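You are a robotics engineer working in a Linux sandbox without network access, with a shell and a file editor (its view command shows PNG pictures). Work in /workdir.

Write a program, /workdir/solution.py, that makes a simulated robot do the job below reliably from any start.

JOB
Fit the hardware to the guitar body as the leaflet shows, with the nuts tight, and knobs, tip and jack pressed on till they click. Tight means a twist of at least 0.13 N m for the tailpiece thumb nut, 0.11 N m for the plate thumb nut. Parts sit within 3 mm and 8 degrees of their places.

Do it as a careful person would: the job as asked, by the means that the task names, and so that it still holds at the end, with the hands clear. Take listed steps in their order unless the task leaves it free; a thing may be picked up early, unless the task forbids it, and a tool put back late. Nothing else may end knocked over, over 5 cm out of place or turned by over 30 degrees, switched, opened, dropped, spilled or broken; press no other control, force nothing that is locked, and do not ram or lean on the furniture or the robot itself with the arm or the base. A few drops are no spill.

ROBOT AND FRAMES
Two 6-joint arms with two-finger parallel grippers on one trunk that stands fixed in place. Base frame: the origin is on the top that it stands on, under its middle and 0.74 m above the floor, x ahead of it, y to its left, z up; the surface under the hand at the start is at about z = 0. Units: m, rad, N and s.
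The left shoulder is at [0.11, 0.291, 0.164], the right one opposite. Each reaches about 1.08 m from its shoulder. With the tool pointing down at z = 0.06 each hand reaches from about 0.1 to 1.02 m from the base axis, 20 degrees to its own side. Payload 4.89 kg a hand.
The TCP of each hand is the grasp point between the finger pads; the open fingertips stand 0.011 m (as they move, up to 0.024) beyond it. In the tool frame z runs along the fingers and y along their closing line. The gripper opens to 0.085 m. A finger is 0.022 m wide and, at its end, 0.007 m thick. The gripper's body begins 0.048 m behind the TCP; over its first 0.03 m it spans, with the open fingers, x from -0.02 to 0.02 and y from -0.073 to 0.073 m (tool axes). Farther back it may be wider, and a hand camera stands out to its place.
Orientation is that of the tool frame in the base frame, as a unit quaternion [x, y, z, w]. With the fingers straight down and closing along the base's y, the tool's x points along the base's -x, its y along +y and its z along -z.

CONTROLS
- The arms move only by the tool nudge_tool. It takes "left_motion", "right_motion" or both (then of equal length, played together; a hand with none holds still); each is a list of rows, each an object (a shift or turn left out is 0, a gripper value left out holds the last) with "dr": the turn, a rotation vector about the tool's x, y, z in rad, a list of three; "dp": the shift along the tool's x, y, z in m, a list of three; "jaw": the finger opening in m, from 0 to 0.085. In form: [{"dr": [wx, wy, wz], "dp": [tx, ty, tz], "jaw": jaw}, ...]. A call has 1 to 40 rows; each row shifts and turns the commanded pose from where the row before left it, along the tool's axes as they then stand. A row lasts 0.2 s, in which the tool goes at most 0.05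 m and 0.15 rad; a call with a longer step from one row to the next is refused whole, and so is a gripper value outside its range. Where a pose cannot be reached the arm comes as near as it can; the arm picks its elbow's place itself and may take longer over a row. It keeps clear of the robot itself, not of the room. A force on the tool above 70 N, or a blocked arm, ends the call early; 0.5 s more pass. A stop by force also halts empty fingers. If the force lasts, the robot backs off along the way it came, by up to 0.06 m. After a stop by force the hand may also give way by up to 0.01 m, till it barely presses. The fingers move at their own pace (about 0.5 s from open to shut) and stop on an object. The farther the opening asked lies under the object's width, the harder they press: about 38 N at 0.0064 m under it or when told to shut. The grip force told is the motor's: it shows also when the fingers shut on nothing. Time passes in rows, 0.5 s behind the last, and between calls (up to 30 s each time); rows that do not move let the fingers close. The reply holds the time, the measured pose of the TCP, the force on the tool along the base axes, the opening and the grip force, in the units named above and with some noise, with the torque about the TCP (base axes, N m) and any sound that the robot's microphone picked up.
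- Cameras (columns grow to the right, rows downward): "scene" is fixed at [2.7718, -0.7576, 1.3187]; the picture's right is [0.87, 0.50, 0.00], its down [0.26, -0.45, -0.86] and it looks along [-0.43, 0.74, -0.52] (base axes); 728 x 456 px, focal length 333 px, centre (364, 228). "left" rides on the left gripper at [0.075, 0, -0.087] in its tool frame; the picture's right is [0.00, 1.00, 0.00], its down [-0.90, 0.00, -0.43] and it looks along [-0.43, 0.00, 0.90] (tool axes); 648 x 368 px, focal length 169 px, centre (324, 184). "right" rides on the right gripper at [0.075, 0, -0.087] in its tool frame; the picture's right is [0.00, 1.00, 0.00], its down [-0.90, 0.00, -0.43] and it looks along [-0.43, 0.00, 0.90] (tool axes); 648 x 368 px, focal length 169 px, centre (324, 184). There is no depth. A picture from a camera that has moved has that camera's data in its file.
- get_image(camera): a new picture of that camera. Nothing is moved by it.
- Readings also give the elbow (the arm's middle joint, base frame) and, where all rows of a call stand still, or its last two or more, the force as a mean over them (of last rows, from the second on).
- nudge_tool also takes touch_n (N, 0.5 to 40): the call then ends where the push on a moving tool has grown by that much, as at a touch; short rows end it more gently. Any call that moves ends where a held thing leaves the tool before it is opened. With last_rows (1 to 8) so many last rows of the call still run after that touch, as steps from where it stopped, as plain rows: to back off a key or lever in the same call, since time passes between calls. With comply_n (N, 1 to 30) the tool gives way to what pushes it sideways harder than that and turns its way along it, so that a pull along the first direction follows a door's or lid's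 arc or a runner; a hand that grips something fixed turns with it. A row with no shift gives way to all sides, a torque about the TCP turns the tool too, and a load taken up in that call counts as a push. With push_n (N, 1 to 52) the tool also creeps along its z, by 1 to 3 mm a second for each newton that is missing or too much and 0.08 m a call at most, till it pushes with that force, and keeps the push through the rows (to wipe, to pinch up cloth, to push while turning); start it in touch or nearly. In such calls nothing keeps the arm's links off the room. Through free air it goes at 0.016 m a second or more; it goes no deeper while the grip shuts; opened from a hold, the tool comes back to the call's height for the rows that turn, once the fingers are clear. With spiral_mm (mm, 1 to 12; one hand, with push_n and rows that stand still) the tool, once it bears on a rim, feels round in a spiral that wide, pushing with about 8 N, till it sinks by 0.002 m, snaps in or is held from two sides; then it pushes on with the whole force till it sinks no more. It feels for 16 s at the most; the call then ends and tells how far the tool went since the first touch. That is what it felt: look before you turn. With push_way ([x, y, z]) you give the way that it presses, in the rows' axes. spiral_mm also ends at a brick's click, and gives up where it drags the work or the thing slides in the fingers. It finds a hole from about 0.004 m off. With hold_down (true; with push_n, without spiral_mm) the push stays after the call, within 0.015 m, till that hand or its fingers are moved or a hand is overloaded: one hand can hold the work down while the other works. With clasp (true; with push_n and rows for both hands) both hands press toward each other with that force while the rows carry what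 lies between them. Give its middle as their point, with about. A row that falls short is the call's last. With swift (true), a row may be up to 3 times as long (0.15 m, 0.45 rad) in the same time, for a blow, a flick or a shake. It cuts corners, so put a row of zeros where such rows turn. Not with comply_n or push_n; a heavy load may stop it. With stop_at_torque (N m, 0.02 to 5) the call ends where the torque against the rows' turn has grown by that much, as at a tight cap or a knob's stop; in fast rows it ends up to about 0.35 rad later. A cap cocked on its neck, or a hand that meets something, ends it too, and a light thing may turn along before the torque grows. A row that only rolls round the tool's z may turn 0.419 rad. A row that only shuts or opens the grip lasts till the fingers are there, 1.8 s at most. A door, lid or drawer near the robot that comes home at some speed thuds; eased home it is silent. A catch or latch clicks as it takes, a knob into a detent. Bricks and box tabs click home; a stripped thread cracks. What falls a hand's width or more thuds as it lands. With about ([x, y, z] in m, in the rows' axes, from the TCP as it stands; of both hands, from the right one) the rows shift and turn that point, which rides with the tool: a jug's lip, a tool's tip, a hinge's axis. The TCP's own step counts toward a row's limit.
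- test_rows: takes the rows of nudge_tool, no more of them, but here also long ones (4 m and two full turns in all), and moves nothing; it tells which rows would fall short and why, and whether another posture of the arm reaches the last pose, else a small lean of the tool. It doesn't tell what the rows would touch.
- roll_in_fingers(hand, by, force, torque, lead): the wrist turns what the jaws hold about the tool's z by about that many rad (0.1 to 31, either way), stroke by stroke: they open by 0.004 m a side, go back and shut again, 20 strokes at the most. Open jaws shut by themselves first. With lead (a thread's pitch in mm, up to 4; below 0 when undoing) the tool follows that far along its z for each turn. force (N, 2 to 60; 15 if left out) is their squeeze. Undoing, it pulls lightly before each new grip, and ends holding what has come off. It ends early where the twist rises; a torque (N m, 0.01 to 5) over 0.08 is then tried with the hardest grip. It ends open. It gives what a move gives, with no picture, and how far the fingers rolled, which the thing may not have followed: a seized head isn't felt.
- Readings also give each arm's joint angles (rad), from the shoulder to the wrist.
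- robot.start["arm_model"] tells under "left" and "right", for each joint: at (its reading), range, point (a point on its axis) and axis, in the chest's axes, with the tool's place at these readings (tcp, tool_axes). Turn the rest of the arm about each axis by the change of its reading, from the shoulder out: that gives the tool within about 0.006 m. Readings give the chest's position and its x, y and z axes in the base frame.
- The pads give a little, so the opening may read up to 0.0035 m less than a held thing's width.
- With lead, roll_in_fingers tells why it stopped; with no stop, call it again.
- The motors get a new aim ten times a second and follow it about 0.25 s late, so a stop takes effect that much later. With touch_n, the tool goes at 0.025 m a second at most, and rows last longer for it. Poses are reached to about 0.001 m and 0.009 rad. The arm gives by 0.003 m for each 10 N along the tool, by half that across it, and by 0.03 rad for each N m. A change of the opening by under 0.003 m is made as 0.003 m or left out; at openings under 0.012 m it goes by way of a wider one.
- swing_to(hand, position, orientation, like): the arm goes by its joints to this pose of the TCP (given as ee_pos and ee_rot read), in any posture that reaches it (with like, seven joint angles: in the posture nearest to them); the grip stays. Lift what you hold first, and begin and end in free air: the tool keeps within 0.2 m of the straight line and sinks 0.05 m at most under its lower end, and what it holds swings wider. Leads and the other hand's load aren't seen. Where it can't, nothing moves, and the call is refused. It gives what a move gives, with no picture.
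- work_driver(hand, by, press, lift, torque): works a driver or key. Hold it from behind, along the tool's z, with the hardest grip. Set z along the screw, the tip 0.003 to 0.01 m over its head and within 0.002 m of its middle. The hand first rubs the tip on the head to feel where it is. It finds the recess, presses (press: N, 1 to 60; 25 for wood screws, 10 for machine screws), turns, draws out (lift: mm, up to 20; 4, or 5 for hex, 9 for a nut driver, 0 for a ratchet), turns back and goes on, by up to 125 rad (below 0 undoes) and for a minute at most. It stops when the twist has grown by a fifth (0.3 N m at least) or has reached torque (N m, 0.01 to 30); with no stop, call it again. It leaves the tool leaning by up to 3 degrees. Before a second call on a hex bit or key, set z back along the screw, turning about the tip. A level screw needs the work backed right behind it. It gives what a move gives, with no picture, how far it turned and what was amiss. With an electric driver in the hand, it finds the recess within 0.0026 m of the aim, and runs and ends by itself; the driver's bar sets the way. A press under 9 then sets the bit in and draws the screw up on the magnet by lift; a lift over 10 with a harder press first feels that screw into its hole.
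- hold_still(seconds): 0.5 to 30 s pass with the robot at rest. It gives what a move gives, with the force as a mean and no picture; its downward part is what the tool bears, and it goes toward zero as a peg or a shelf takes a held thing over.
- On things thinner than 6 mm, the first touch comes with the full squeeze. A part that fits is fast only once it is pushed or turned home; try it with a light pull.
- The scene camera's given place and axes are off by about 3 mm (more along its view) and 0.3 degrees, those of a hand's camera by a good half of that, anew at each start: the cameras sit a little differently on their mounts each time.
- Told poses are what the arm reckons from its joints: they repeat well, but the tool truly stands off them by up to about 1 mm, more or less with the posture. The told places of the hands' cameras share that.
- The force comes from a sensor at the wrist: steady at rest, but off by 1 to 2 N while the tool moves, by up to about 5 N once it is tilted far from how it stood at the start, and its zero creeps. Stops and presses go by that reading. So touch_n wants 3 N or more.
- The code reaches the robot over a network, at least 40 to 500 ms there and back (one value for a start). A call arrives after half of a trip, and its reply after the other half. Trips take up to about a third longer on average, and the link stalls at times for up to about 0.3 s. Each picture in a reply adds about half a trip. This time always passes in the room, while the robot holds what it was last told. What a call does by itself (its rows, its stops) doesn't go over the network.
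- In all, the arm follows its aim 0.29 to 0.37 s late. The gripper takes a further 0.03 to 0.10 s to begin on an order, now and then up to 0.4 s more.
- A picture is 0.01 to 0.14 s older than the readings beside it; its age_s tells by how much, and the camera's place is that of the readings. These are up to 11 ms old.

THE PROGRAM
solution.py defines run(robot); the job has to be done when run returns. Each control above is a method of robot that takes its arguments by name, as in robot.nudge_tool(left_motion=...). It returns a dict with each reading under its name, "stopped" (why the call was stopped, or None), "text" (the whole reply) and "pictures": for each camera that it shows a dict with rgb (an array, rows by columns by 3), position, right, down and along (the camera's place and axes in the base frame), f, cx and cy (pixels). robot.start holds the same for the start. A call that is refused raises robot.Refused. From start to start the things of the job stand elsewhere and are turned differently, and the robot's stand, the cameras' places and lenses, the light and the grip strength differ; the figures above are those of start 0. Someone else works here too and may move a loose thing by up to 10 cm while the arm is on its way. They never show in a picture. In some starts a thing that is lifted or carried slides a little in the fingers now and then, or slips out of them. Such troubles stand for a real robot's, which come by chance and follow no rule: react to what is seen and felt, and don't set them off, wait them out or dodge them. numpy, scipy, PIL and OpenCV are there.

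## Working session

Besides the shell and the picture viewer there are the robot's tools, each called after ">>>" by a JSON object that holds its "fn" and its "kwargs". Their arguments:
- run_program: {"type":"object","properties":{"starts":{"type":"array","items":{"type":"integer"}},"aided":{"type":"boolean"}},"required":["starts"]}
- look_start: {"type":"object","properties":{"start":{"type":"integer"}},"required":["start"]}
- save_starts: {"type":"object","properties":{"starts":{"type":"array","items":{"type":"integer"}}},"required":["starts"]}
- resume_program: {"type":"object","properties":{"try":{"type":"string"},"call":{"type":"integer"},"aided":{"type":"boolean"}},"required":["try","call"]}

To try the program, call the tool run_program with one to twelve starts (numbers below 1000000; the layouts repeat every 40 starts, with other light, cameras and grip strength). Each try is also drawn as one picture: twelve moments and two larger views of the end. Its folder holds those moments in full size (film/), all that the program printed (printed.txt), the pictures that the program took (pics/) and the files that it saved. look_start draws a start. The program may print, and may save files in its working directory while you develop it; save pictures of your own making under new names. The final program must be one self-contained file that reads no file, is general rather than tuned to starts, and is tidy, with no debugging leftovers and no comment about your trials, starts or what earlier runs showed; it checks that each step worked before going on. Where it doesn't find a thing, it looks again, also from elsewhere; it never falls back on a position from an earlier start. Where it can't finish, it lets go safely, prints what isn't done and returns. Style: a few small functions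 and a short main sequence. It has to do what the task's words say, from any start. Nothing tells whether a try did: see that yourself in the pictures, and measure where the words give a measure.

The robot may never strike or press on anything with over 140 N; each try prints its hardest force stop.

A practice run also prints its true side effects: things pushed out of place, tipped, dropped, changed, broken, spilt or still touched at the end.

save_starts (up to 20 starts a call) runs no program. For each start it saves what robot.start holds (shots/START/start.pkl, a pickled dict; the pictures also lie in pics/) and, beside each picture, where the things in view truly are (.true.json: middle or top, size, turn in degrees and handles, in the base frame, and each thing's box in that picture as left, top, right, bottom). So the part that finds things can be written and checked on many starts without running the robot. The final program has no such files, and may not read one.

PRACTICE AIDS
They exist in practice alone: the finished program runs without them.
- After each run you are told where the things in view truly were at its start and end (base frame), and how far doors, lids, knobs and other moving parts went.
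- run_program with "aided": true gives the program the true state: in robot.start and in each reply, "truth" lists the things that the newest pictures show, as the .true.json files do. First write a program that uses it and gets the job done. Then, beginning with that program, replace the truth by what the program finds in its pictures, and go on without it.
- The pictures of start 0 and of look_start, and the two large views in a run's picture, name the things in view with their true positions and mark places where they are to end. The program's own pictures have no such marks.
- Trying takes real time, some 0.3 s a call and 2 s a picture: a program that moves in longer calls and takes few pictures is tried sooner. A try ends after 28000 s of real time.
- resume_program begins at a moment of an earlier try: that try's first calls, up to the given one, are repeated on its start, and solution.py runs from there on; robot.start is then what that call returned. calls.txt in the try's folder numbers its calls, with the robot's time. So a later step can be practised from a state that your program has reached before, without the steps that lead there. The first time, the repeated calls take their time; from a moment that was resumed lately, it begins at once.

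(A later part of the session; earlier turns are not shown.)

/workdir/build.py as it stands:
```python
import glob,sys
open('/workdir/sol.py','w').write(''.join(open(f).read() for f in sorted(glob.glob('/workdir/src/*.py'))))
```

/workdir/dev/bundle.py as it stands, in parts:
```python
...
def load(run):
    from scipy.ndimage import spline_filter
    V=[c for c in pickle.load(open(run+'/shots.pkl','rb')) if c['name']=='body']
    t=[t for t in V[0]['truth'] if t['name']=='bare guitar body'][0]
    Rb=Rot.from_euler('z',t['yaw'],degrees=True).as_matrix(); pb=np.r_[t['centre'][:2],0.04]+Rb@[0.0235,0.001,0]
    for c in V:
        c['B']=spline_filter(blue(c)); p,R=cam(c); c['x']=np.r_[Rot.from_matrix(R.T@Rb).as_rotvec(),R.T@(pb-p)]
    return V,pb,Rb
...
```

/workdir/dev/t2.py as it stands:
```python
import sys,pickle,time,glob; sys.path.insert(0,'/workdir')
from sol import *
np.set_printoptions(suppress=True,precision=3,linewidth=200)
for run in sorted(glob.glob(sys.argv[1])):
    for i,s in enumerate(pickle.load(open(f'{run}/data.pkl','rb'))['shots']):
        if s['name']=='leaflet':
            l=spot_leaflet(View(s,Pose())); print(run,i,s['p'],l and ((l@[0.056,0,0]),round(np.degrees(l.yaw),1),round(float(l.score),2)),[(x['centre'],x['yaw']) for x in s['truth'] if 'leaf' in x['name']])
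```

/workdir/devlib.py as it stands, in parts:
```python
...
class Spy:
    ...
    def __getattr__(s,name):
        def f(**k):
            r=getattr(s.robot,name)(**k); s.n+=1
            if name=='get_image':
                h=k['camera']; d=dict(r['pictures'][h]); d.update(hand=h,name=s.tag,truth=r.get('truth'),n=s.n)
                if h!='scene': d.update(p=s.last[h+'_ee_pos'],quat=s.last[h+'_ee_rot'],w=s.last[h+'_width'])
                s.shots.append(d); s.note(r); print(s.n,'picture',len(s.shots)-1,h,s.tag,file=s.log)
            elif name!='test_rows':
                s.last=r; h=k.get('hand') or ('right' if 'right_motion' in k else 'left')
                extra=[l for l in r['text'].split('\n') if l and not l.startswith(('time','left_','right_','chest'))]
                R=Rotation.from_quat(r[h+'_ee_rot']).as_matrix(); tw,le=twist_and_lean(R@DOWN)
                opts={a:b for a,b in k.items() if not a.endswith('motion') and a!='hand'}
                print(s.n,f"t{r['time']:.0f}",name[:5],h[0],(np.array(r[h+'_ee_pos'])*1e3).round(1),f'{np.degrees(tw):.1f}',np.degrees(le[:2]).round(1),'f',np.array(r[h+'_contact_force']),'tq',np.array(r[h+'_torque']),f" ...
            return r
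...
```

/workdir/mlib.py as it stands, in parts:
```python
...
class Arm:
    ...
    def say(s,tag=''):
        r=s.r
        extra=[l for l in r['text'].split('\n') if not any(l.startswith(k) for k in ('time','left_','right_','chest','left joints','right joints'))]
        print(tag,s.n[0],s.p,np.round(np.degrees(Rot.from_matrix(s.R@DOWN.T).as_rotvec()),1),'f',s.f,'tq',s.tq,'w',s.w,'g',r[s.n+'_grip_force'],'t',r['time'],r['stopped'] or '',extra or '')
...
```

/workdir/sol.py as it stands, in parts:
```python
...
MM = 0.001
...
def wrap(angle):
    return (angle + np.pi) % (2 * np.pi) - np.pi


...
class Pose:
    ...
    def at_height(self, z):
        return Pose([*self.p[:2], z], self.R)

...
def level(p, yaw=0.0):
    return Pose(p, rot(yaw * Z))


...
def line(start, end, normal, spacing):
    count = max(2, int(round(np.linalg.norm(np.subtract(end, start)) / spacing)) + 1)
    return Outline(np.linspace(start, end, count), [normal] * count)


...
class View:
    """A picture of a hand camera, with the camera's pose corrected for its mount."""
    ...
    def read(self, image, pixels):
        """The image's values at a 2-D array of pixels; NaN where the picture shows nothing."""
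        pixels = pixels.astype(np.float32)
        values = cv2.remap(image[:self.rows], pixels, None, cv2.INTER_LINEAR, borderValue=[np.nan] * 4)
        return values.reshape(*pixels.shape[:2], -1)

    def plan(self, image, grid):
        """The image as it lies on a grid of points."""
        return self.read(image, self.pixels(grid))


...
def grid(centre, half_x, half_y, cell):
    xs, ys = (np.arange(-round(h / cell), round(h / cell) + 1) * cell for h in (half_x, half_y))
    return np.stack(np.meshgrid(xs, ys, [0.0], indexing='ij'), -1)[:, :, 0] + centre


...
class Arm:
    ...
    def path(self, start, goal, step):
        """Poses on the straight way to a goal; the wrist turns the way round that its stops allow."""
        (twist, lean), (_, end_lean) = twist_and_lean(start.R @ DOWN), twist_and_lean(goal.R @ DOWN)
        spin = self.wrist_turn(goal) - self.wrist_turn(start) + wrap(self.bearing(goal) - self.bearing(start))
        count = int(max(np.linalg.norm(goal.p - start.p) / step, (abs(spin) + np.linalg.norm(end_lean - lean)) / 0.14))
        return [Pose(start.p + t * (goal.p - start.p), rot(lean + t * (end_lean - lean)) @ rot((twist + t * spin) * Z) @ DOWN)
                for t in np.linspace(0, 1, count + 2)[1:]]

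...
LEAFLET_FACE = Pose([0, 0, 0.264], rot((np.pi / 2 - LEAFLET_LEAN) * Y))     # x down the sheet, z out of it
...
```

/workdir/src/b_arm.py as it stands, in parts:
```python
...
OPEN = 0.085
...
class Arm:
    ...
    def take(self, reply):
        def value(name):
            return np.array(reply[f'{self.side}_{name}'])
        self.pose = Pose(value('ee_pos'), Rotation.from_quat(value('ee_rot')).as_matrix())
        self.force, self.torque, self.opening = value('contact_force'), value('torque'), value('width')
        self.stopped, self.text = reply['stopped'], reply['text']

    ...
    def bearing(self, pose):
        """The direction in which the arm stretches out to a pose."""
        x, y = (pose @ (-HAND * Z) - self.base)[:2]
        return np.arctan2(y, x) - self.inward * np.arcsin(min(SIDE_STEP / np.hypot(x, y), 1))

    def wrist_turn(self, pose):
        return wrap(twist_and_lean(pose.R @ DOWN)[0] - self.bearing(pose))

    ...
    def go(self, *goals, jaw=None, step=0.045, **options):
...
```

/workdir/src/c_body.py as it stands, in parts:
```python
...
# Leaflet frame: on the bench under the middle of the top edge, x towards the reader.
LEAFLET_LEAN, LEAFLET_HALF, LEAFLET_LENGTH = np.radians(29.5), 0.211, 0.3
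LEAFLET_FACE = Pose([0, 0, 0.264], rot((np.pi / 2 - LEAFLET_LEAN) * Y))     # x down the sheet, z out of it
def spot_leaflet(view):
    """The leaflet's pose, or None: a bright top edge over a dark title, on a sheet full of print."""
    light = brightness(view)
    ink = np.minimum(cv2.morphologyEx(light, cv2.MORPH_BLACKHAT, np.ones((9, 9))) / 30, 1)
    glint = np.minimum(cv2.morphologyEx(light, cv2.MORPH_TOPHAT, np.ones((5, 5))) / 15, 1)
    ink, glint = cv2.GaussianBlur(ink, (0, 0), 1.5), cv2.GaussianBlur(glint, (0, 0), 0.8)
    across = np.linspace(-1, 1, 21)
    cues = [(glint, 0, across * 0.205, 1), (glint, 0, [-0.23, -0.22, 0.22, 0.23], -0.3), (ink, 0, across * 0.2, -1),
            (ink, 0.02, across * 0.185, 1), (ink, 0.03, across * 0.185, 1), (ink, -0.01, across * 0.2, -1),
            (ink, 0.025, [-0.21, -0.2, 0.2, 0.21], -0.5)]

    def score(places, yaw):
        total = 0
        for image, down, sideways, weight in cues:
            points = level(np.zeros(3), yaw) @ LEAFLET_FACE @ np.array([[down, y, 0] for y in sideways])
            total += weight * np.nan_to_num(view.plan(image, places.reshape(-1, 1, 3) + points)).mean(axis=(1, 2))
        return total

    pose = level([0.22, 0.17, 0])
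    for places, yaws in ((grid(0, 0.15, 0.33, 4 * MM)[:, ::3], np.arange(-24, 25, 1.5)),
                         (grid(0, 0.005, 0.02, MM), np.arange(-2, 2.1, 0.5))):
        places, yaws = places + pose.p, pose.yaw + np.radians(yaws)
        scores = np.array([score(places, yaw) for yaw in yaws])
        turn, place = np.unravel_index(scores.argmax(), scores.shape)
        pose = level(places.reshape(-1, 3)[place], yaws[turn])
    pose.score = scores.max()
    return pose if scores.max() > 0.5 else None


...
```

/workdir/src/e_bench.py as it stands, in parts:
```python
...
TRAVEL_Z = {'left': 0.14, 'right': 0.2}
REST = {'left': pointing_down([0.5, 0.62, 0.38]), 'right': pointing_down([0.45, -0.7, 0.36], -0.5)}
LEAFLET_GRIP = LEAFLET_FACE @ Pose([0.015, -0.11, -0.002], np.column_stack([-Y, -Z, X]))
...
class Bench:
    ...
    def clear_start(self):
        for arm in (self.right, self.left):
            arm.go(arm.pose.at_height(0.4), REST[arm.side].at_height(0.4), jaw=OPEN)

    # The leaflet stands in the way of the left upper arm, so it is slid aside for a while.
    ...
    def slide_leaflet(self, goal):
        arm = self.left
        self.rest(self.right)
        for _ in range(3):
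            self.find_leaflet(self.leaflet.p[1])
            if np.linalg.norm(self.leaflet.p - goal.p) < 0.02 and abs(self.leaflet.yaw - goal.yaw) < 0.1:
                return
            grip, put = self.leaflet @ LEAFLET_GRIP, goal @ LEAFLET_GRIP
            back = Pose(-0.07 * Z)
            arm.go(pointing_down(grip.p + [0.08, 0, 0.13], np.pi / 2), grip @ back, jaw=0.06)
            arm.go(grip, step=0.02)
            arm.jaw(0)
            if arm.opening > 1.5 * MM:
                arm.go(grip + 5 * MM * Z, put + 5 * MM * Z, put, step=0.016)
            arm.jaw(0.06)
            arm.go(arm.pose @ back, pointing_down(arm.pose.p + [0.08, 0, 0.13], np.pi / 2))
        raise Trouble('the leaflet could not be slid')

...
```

View /workdir/dev/v.png

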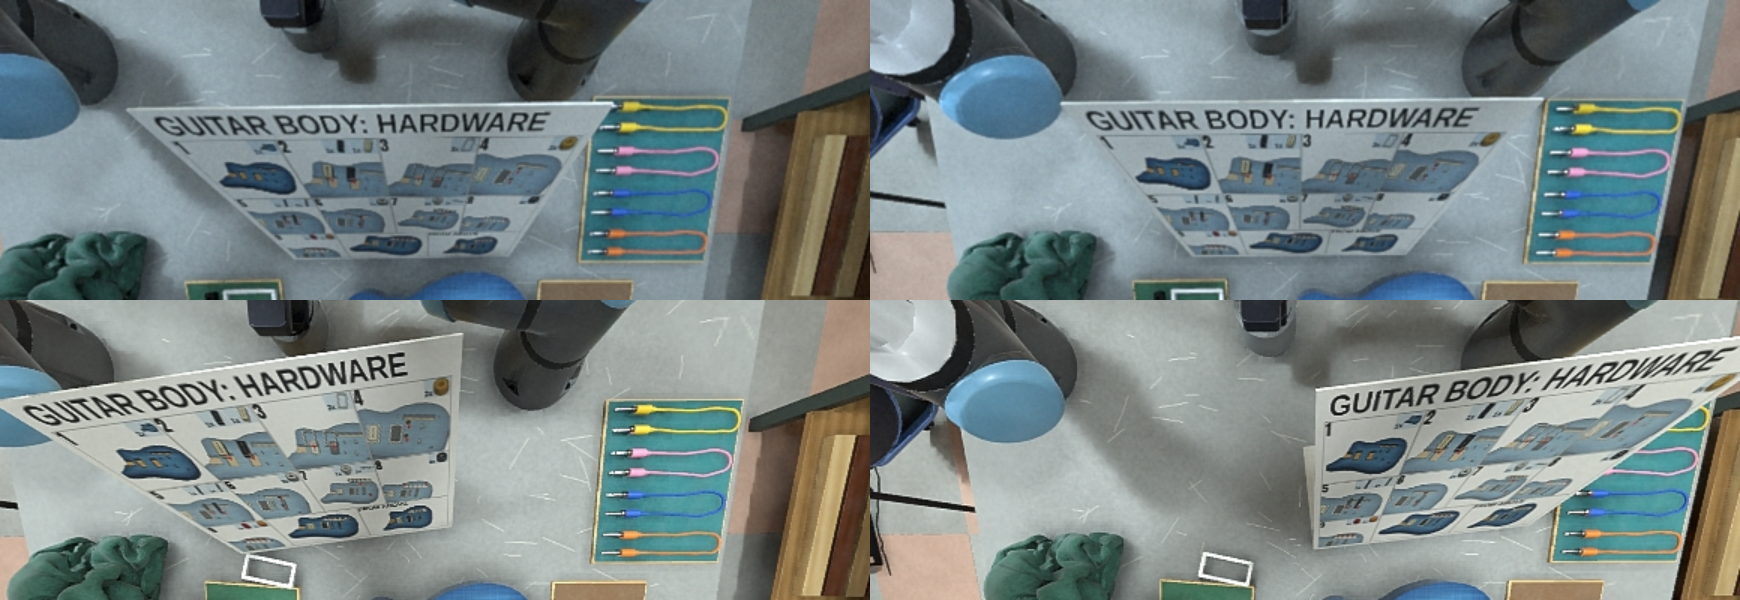

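```bash
cd /workdir && ls runs/013_start40/film | head -3; cat runs/013_start40/pics/000_left.json; python3 - <<'EOF'
import cv2,glob,numpy as np
f=sorted(glob.glob('runs/013_start40/film/*'))
ims=[cv2.imread(f[i]) for i in (0,2)]; print(ims[0].shape)
cv2.imwrite('dev/v.png',np.hstack(ims))
EOF
```

```text
00_0s.png
01_8s.png
02_18s.png
{"position": [0.0114, 0.6391, 0.4894], "right": [-0.0014, 1.0, -0.0005], "down": [0.902, 0.0015, 0.4318], "along": [0.4318, 0.0002, -0.902], "f": 168.7, "cx": 324.0, "cy": 184.0, "age_s": 0.027}(400, 640, 3)
```

View /workdir/dev/v.png

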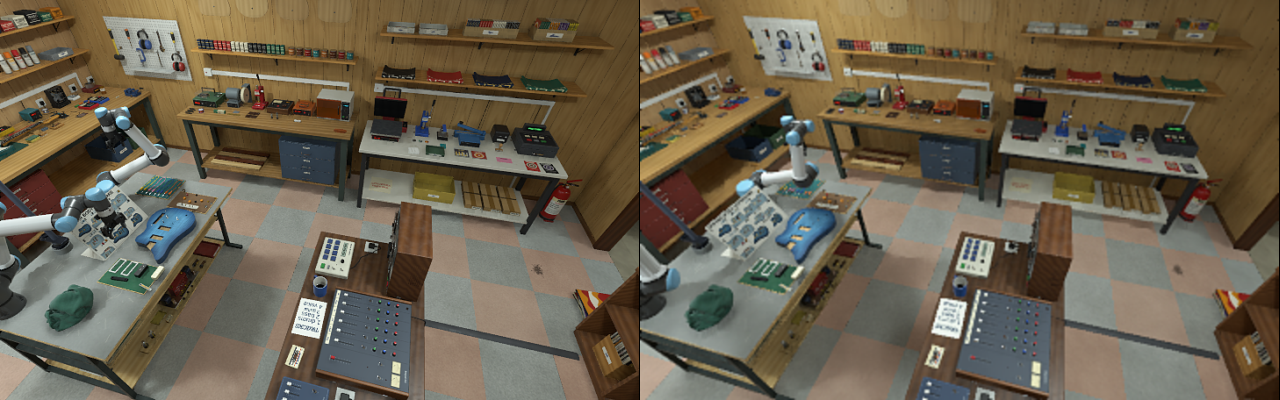

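>>> {"fn": "save_starts", "kwargs": {"starts": [40,41,42,43,44,45,46,48,50,51,80,120,160,200,81,82,121,1003,5012,777777]}}

```text
shots/40: start.pkl, pics/000_scene.true.json, pics/000_right.true.json, pics/000_left.true.json
shots/41: start.pkl, pics/000_scene.true.json, pics/000_right.true.json, pics/000_left.true.json
shots/42: start.pkl, pics/000_scene.true.json, pics/000_right.true.json, pics/000_left.true.json
shots/43: start.pkl, pics/000_scene.true.json, pics/000_right.true.json, pics/000_left.true.json
shots/44: start.pkl, pics/000_scene.true.json, pics/000_right.true.json, pics/000_left.true.json
shots/45: start.pkl, pics/000_scene.true.json, pics/000_right.true.json, pics/000_left.true.json
shots/46: start.pkl, pics/000_scene.true.json, pics/000_right.true.json, pics/000_left.true.json
shots/48: start.pkl, pics/000_scene.true.json, pics/000_right.true.json, pics/000_left.true.json
shots/50: start.pkl, pics/000_scene.true.json, pics/000_right.true.json, pics/000_left.true.json
shots/51: start.pkl, pics/000_scene.true.json, pics/000_right.true.json, pics/000_left.true.json
shots/80: start.pkl, pics/000_scene.true.json, pics/000_right.true.json, pics/000_left.true.json
shots/120: start.pkl, pics/000_scene.true.json, pics/000_right.true.json, pics/000_left.true.json
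shots/160: start.pkl, pics/000_scene.true.json, pics/000_right.true.json, pics/000_left.true.json
shots/200: start.pkl, pics/000_scene.true.json, pics/000_right.true.json, pics/000_left.true.json
shots/81: start.pkl, pics/000_scene.true.json, pics/000_right.true.json, pics/000_left.true.json
shots/82: start.pkl, pics/000_scene.true.json, pics/000_right.true.json, pics/000_left.true.json
shots/121: start.pkl, pics/000_scene.true.json, pics/000_right.true.json, pics/000_left.true.json
shots/1003: start.pkl, pics/000_scene.true.json, pics/000_right.true.json, pics/000_left.true.json
shots/5012: start.pkl, pics/000_scene.true.json, pics/000_right.true.json, pics/000_left.true.json
shots/777777: start.pkl, pics/000_scene.true.json, pics/000_right.true.json, pics/000_left.true.json
```

```bash
cd /workdir && python3 - <<'EOF'
import pickle,glob,numpy as np
np.set_printoptions(suppress=True,precision=2,linewidth=200)
for n in sorted(int(p.split('/')[1]) for p in glob.glob('shots/*/start.pkl')):
    s=pickle.load(open(f'shots/{n}/start.pkl','rb'))
    q=np.array(s['left_joint angles']); r=np.array(s['right_joint angles'])
    if n>=40 or abs(q[0])>1.5 or abs(r[0])>1.5: print(n,np.array(s['left_ee_pos']),q[[0,1,3,4,5,6]],np.array(s['left_elbow']),'|',np.array(s['right_ee_pos']),r[[0,1,3,4,5,6]],s['arm_model']['left']['point'][0])
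EOF
```

```text
14 [0.35 0.91 0.23] [ 2.34 -1.6   0.99 -0.61  1.57  2.34] [0.35 0.73 0.15] | [ 0.65 -0.28  0.27] [0.01 0.26 1.47 1.73 1.57 0.01] [0.06, 0.42, 0.0]
15 [0.29 0.88 0.4 ] [ 2.3  -1.24  0.72 -0.52  1.57  2.3 ] [0.32 0.72 0.3 ] | [0.47 0.02 0.26] [0.59 0.24 1.53 1.77 1.57 0.59] [0.06, 0.42, 0.0]
34 [0.14 0.79 0.34] [ 2.15 -1.51  1.45 -0.06  1.57  2.15] [0.28 0.78 0.19] | [ 0.65 -0.28  0.27] [0.01 0.26 1.47 1.73 1.57 0.01] [0.06, 0.42, 0.0]
40 [0.09 0.64 0.4 ] [ 2.34 -1.3   1.66  0.35  1.57  2.34] [0.34 0.72 0.28] | [0.56 0.01 0.31] [0.5  0.36 1.24 1.6  1.57 0.5 ] [0.06, 0.42, 0.0]
41 [0.35 0.44 0.31] [-0.55 -0.59  2.08  1.49  1.57 -0.55] [-0.14  0.29  0.52] | [ 0.65 -0.28  0.27] [0.01 0.26 1.47 1.73 1.57 0.01] [0.06, 0.42, 0.0]
42 [0.31 0.47 0.36] [-0.74 -0.67  1.97  1.31  1.57 -0.74] [-0.13  0.24  0.5 ] | [0.47 0.01 0.29] [0.57 0.21 1.47 1.68 1.57 0.57] [0.06, 0.42, 0.0]
43 [0.33 0.45 0.33] [-0.65 -0.63  2.04  1.41  1.57 -0.64] [-0.14  0.26  0.51] | [ 0.65 -0.28  0.27] [0.01 0.26 1.47 1.73 1.57 0.01] [0.06, 0.42, 0.0]
44 [0.26 0.4  0.33] [-0.63 -0.86  2.09  1.23  1.57 -0.63] [-0.2   0.22  0.44] | [ 0.65 -0.28  0.27] [0.01 0.26 1.47 1.73 1.57 0.01] [0.06, 0.42, 0.0]
45 [0.43 0.48 0.3 ] [-0.53 -0.34  1.98  1.64  1.57 -0.53] [-0.06  0.34  0.56] | [0.47 0.08 0.33] [0.68 0.34 1.21 1.54 1.57 0.68] [0.06, 0.42, 0.0]
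46 [0.44 0.58 0.31] [-0.74 -0.25  1.88  1.63  1.57 -0.74] [-0.01  0.34  0.58] | [ 0.65 -0.28  0.27] [0.01 0.25 1.48 1.73 1.57 0.  ] [0.06, 0.42, 0.0]
48 [0.44 0.47 0.32] [-0.48 -0.3   1.9   1.59  1.57 -0.48] [-0.05  0.35  0.57] | [0.38 0.05 0.34] [0.73 0.16 1.41 1.56 1.57 0.73] [0.06, 0.42, 0.0]
50 [0.34 0.9  0.23] [ 2.34 -1.61  1.01 -0.59  1.57  2.34] [0.35 0.73 0.15] | [ 0.65 -0.28  0.27] [0.01 0.26 1.47 1.73 1.57 0.01] [0.06, 0.42, 0.0]
51 [0.27 0.66 0.3 ] [ 2.72 -1.59  1.67  0.07  1.57  2.72] [0.44 0.6  0.15] | [ 0.65 -0.28  0.27] [0.01 0.26 1.47 1.73 1.57 0.01] [0.06, 0.42, 0.0]
80 [0.09 0.77 0.3 ] [ 2.05 -1.6   1.6   0.    1.57  2.05] [0.25 0.8  0.15] | [0.47 0.09 0.3 ] [0.69 0.35 1.27 1.62 1.57 0.69] [0.06, 0.42, 0.0]
81 [0.31 0.36 0.28] [-0.32 -0.7   2.19  1.49  1.57 -0.32] [-0.2   0.33  0.49] | [ 0.65 -0.28  0.27] [0.01 0.26 1.47 1.73 1.57 0.01] [0.06, 0.42, 0.0]
82 [0.43 0.52 0.3 ] [-0.61 -0.32  1.95  1.63  1.57 -0.62] [-0.04  0.34  0.57] | [0.39 0.04 0.32] [0.72 0.14 1.49 1.63 1.57 0.72] [0.06, 0.42, 0.0]
120 [0.32 0.35 0.32] [-0.28 -0.65  2.08  1.42  1.57 -0.28] [-0.19  0.34  0.5 ] | [0.47 0.06 0.26] [0.65 0.31 1.44 1.75 1.57 0.65] [0.06, 0.42, 0.0]
121 [0.33 0.46 0.32] [-0.67 -0.65  2.07  1.42  1.57 -0.66] [-0.14  0.26  0.5 ] | [ 0.65 -0.28  0.27] [0.01 0.26 1.47 1.73 1.57 0.01] [0.06, 0.42, 0.0]
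160 [0.39 0.4  0.28] [-0.36 -0.46  2.08  1.62  1.57 -0.36] [-0.11  0.35  0.54] | [0.39 0.01 0.36] [0.67 0.08 1.46 1.54 1.57 0.67] [0.06, 0.42, 0.0]
200 [0.21 0.33 0.29] [-0.3  -0.98  2.21  1.23  1.57 -0.3 ] [-0.28  0.31  0.4 ] | [0.47 0.06 0.26] [0.64 0.31 1.44 1.75 1.57 0.64] [0.06, 0.42, 0.0]
1003 [0.32 0.46 0.32] [-0.71 -0.67  2.06  1.4   1.57 -0.71] [-0.14  0.24  0.5 ] | [ 0.65 -0.28  0.27] [0.01 0.26 1.47 1.73 1.57 0.01] [0.06, 0.42, 0.0]
5012 [0.4  0.51 0.34] [-0.64 -0.4   1.91  1.52  1.57 -0.65] [-0.07  0.32  0.56] | [ 0.65 -0.28  0.27] [0.01 0.26 1.47 1.73 1.57 0.01] [0.06, 0.42, 0.0]
777777 [0.33 0.45 0.27] [-0.64 -0.64  2.2   1.56  1.57 -0.64] [-0.14  0.26  0.5 ] | [0.47 0.07 0.28] [0.67 0.33 1.37 1.69 1.57 0.67] [0.06, 0.42, 0.0]
```

```bash
cd /workdir
cat > dev/t3.py <<'EOF'
import sys,pickle,time; sys.path.insert(0,'/workdir')
from sol import *
ims=[]
for r,i in (('41',0),('41',21),('72',0),('72',63)):
    s=pickle.load(open(f'runs/013_start{r}/data.pkl','rb'))['shots'][i]; v=View(s,Pose())
    t=[x for x in s['truth'] if 'leaf' in x['name']][0]
    l=level([*t['centre'][:2],0],np.radians(t['yaw']-90))@Pose([-0.056,0,0])
    G=grid([0.14,0,0],0.17,0.24,0.0008)
    im=np.nan_to_num(v.plan(v.rgb,l@LEAFLET_FACE@G))[...,::-1].astype(np.uint8).copy()
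    for y in np.arange(-.2,.21,.05): cv2.line(im,(int((y+.24)/.0008),0),(int((y+.24)/.0008),12),(0,0,255))
    for x in np.arange(0,.31,.05): cv2.line(im,(0,int((x+.03)/.0008)),(12,int((x+.03)/.0008)),(0,0,255))
    ims.append(im)
cv2.imwrite('dev/v.png',np.hstack(ims[1:]))
EOF
python3 dev/t3.py
```

```text
(no output)
```

View /workdir/dev/v.png

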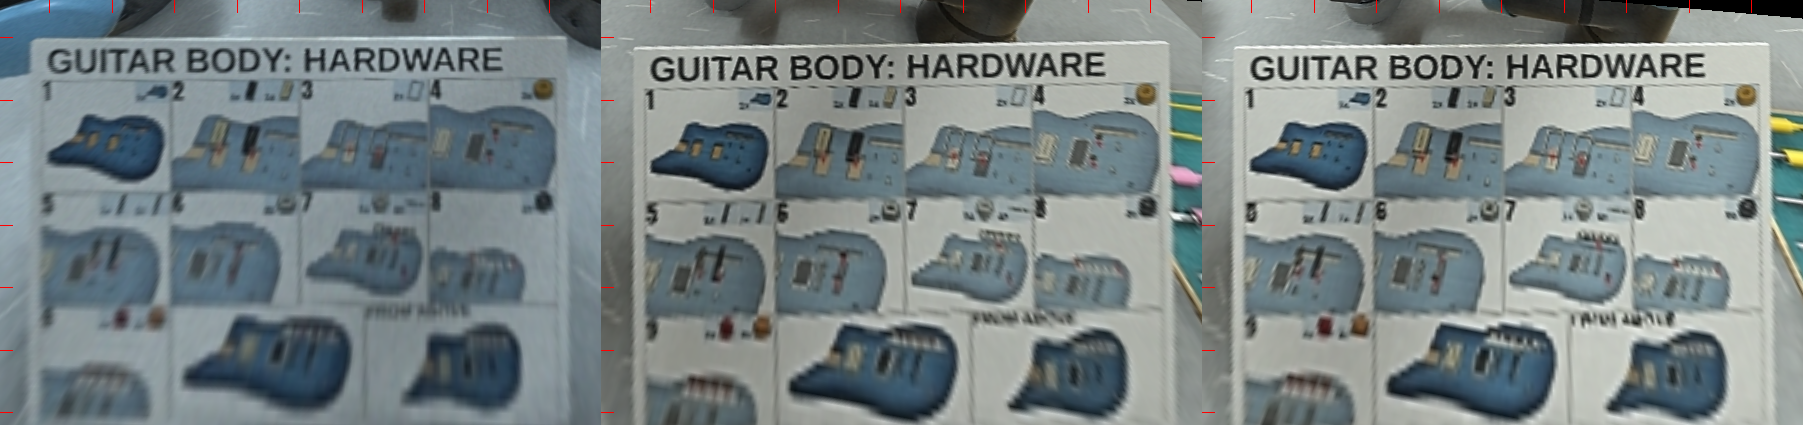

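```bash
cd /workdir && python3 - <<'EOF'
s=open('src/c_body.py').read()
a=s.index("    across = np.linspace(-1, 1, 21)"); b=s.index("    def score(")
s=s[:a]+'''    across, title = np.linspace(-0.2, 0.2, 21), np.linspace(-0.195, 0.158, 21)
    cues = [(glint, 0, across, 1), (ink, 0, across, -1), (ink, -0.01, across, -1), (ink, 0.016, title, 1),
            (ink, 0.026, title, 1), (ink, 0.02, [-0.195, -0.185, 0.148, 0.158], 0.5),
            (ink, 0.02, [-0.212, -0.209, 0.172, 0.18, 0.19, 0.2], -0.7),
            (glint, 0, [-0.208, -0.2, 0.2, 0.208], 0.3), (glint, 0, [-0.23, -0.222, 0.222, 0.23], -0.3)]

'''+s[b:]
s=s.replace("np.radians(29.5), 0.211, 0.3","np.radians(29.5), 0.213, 0.303").replace("4 * MM)[:, ::3]","4 * MM)[:, ::2]").replace("scores.max() > 0.5","scores.max() > 0.9")
open('src/c_body.py','w').write(s)
s=open('src/e_bench.py').read()
s=s.replace("""            arm.go(arm.pose.at_height(0.4), REST[arm.side].at_height(0.4), jaw=OPEN)
""","""            arm.go(arm.pose.at_height(0.42), jaw=OPEN)
            arm.elbow_up(REST[arm.side])
            arm.go(REST[arm.side])
""").replace("[0.5, 0.62, 0.38]","[0.42, 0.62, 0.4]").replace("[0.45, -0.7, 0.36]","[0.45, -0.7, 0.4]")
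open('src/e_bench.py','w').write(s)
s=open('src/b_arm.py').read()
s=s.replace("        self.stopped, self.text =","        self.joints = value('joint angles')\n        self.stopped, self.text =")
s+='''
    def elbow_up(self, goal):
        """Swings an arm that stands bent over backwards into the usual posture."""
        if abs(wrap(self.inward * self.joints[0] - self.bearing(self.pose))) < 0.3:
            return
        shoulder = self.inward * self.bearing(goal)
        like = [shoulder, -0.3, 0, 1.7, 1.4, np.pi / 2, -self.inward * self.wrist_turn(goal)]
        self.take(self.robot.swing_to(hand=self.side, position=goal.p.tolist(), like=like,
                                      orientation=Rotation.from_matrix(goal.R).as_quat().tolist()))
'''
open('src/b_arm.py','w').write(s)
s=open('devlib.py').read()
s=s.replace("('time','left_','right_','chest')","('time','left_','right_','chest','left joints','right joints')").replace("opts={a:b for a,b in k.items() if not a.endswith('motion') and a!='hand'}","opts={a:(round(b,3) if isinstance(b,float) else b) for a,b in k.items() if not a.endswith('motion') and a not in('hand','like','position','orientation')}")
open('devlib.py','w').write(s)
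EOF
python3 build.py; python3 dev/t2.py 'runs/013*[12]'
```

```text
runs/013_start41 0 [0.4191, 0.2002, 0.3981] (array([0.315, 0.152, 0.   ]), np.float64(0.5), 1.82) [([0.315, 0.152, 0.133], 91.0)]
runs/013_start41 20 [0.4204, 0.1171, 0.3995] (array([0.316, 0.152, 0.   ]), np.float64(0.5), 1.64) [([0.315, 0.152, 0.133], 91.0)]
runs/013_start41 21 [0.4204, 0.1337, 0.4016] (array([0.312, 0.031, 0.   ]), np.float64(1.0), 1.6) [([0.311, 0.032, 0.133], 91.0)]
runs/013_start41 22 [0.4207, 0.05, 0.3998] (array([0.311, 0.055, 0.   ]), np.float64(0.5), 1.72) []
runs/013_start72 0 [0.4196, 0.2001, 0.3999] (array([0.294, 0.262, 0.   ]), np.float64(5.5), 1.77) [([0.288, 0.261, 0.133], 95.0)]
runs/013_start72 20 [0.4189, 0.2428, 0.3998] (array([0.294, 0.265, 0.   ]), np.float64(5.5), 1.67) [([0.288, 0.261, 0.133], 95.0)]
runs/013_start72 21 [0.4196, 0.2229, 0.4005] (array([0.286, 0.042, 0.   ]), np.float64(7.0), 1.41) [([0.277, 0.052, 0.133], 97.0)]
runs/013_start72 61 [0.4217, 0.0483, 0.3991] (array([0.279, 0.051, 0.   ]), np.float64(6.0), 1.42) []
runs/013_start72 62 [0.4204, 0.0499, 0.399] (array([0.28 , 0.284, 0.   ]), np.float64(6.5), 1.65) []
runs/013_start72 63 [0.4198, 0.2638, 0.4006] (array([0.284, 0.265, 0.   ]), np.float64(6.5), 1.65) [([0.278, 0.261, 0.133], 96.0)]
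```

```bash
cd /workdir && python3 - <<'EOF'
s=open('src/e_bench.py').read()
s=s.replace("""                arm.go(grip + 5 * MM * Z, put + 5 * MM * Z, put, step=0.016)
""","""                put = put + (arm.pose.p - grip.p)
                arm.go(arm.pose + 6 * MM * Z, put + 6 * MM * Z, put, step=0.016)
""")
open('src/e_bench.py','w').write(s)
EOF
python3 build.py
```

```text
(no output)
```

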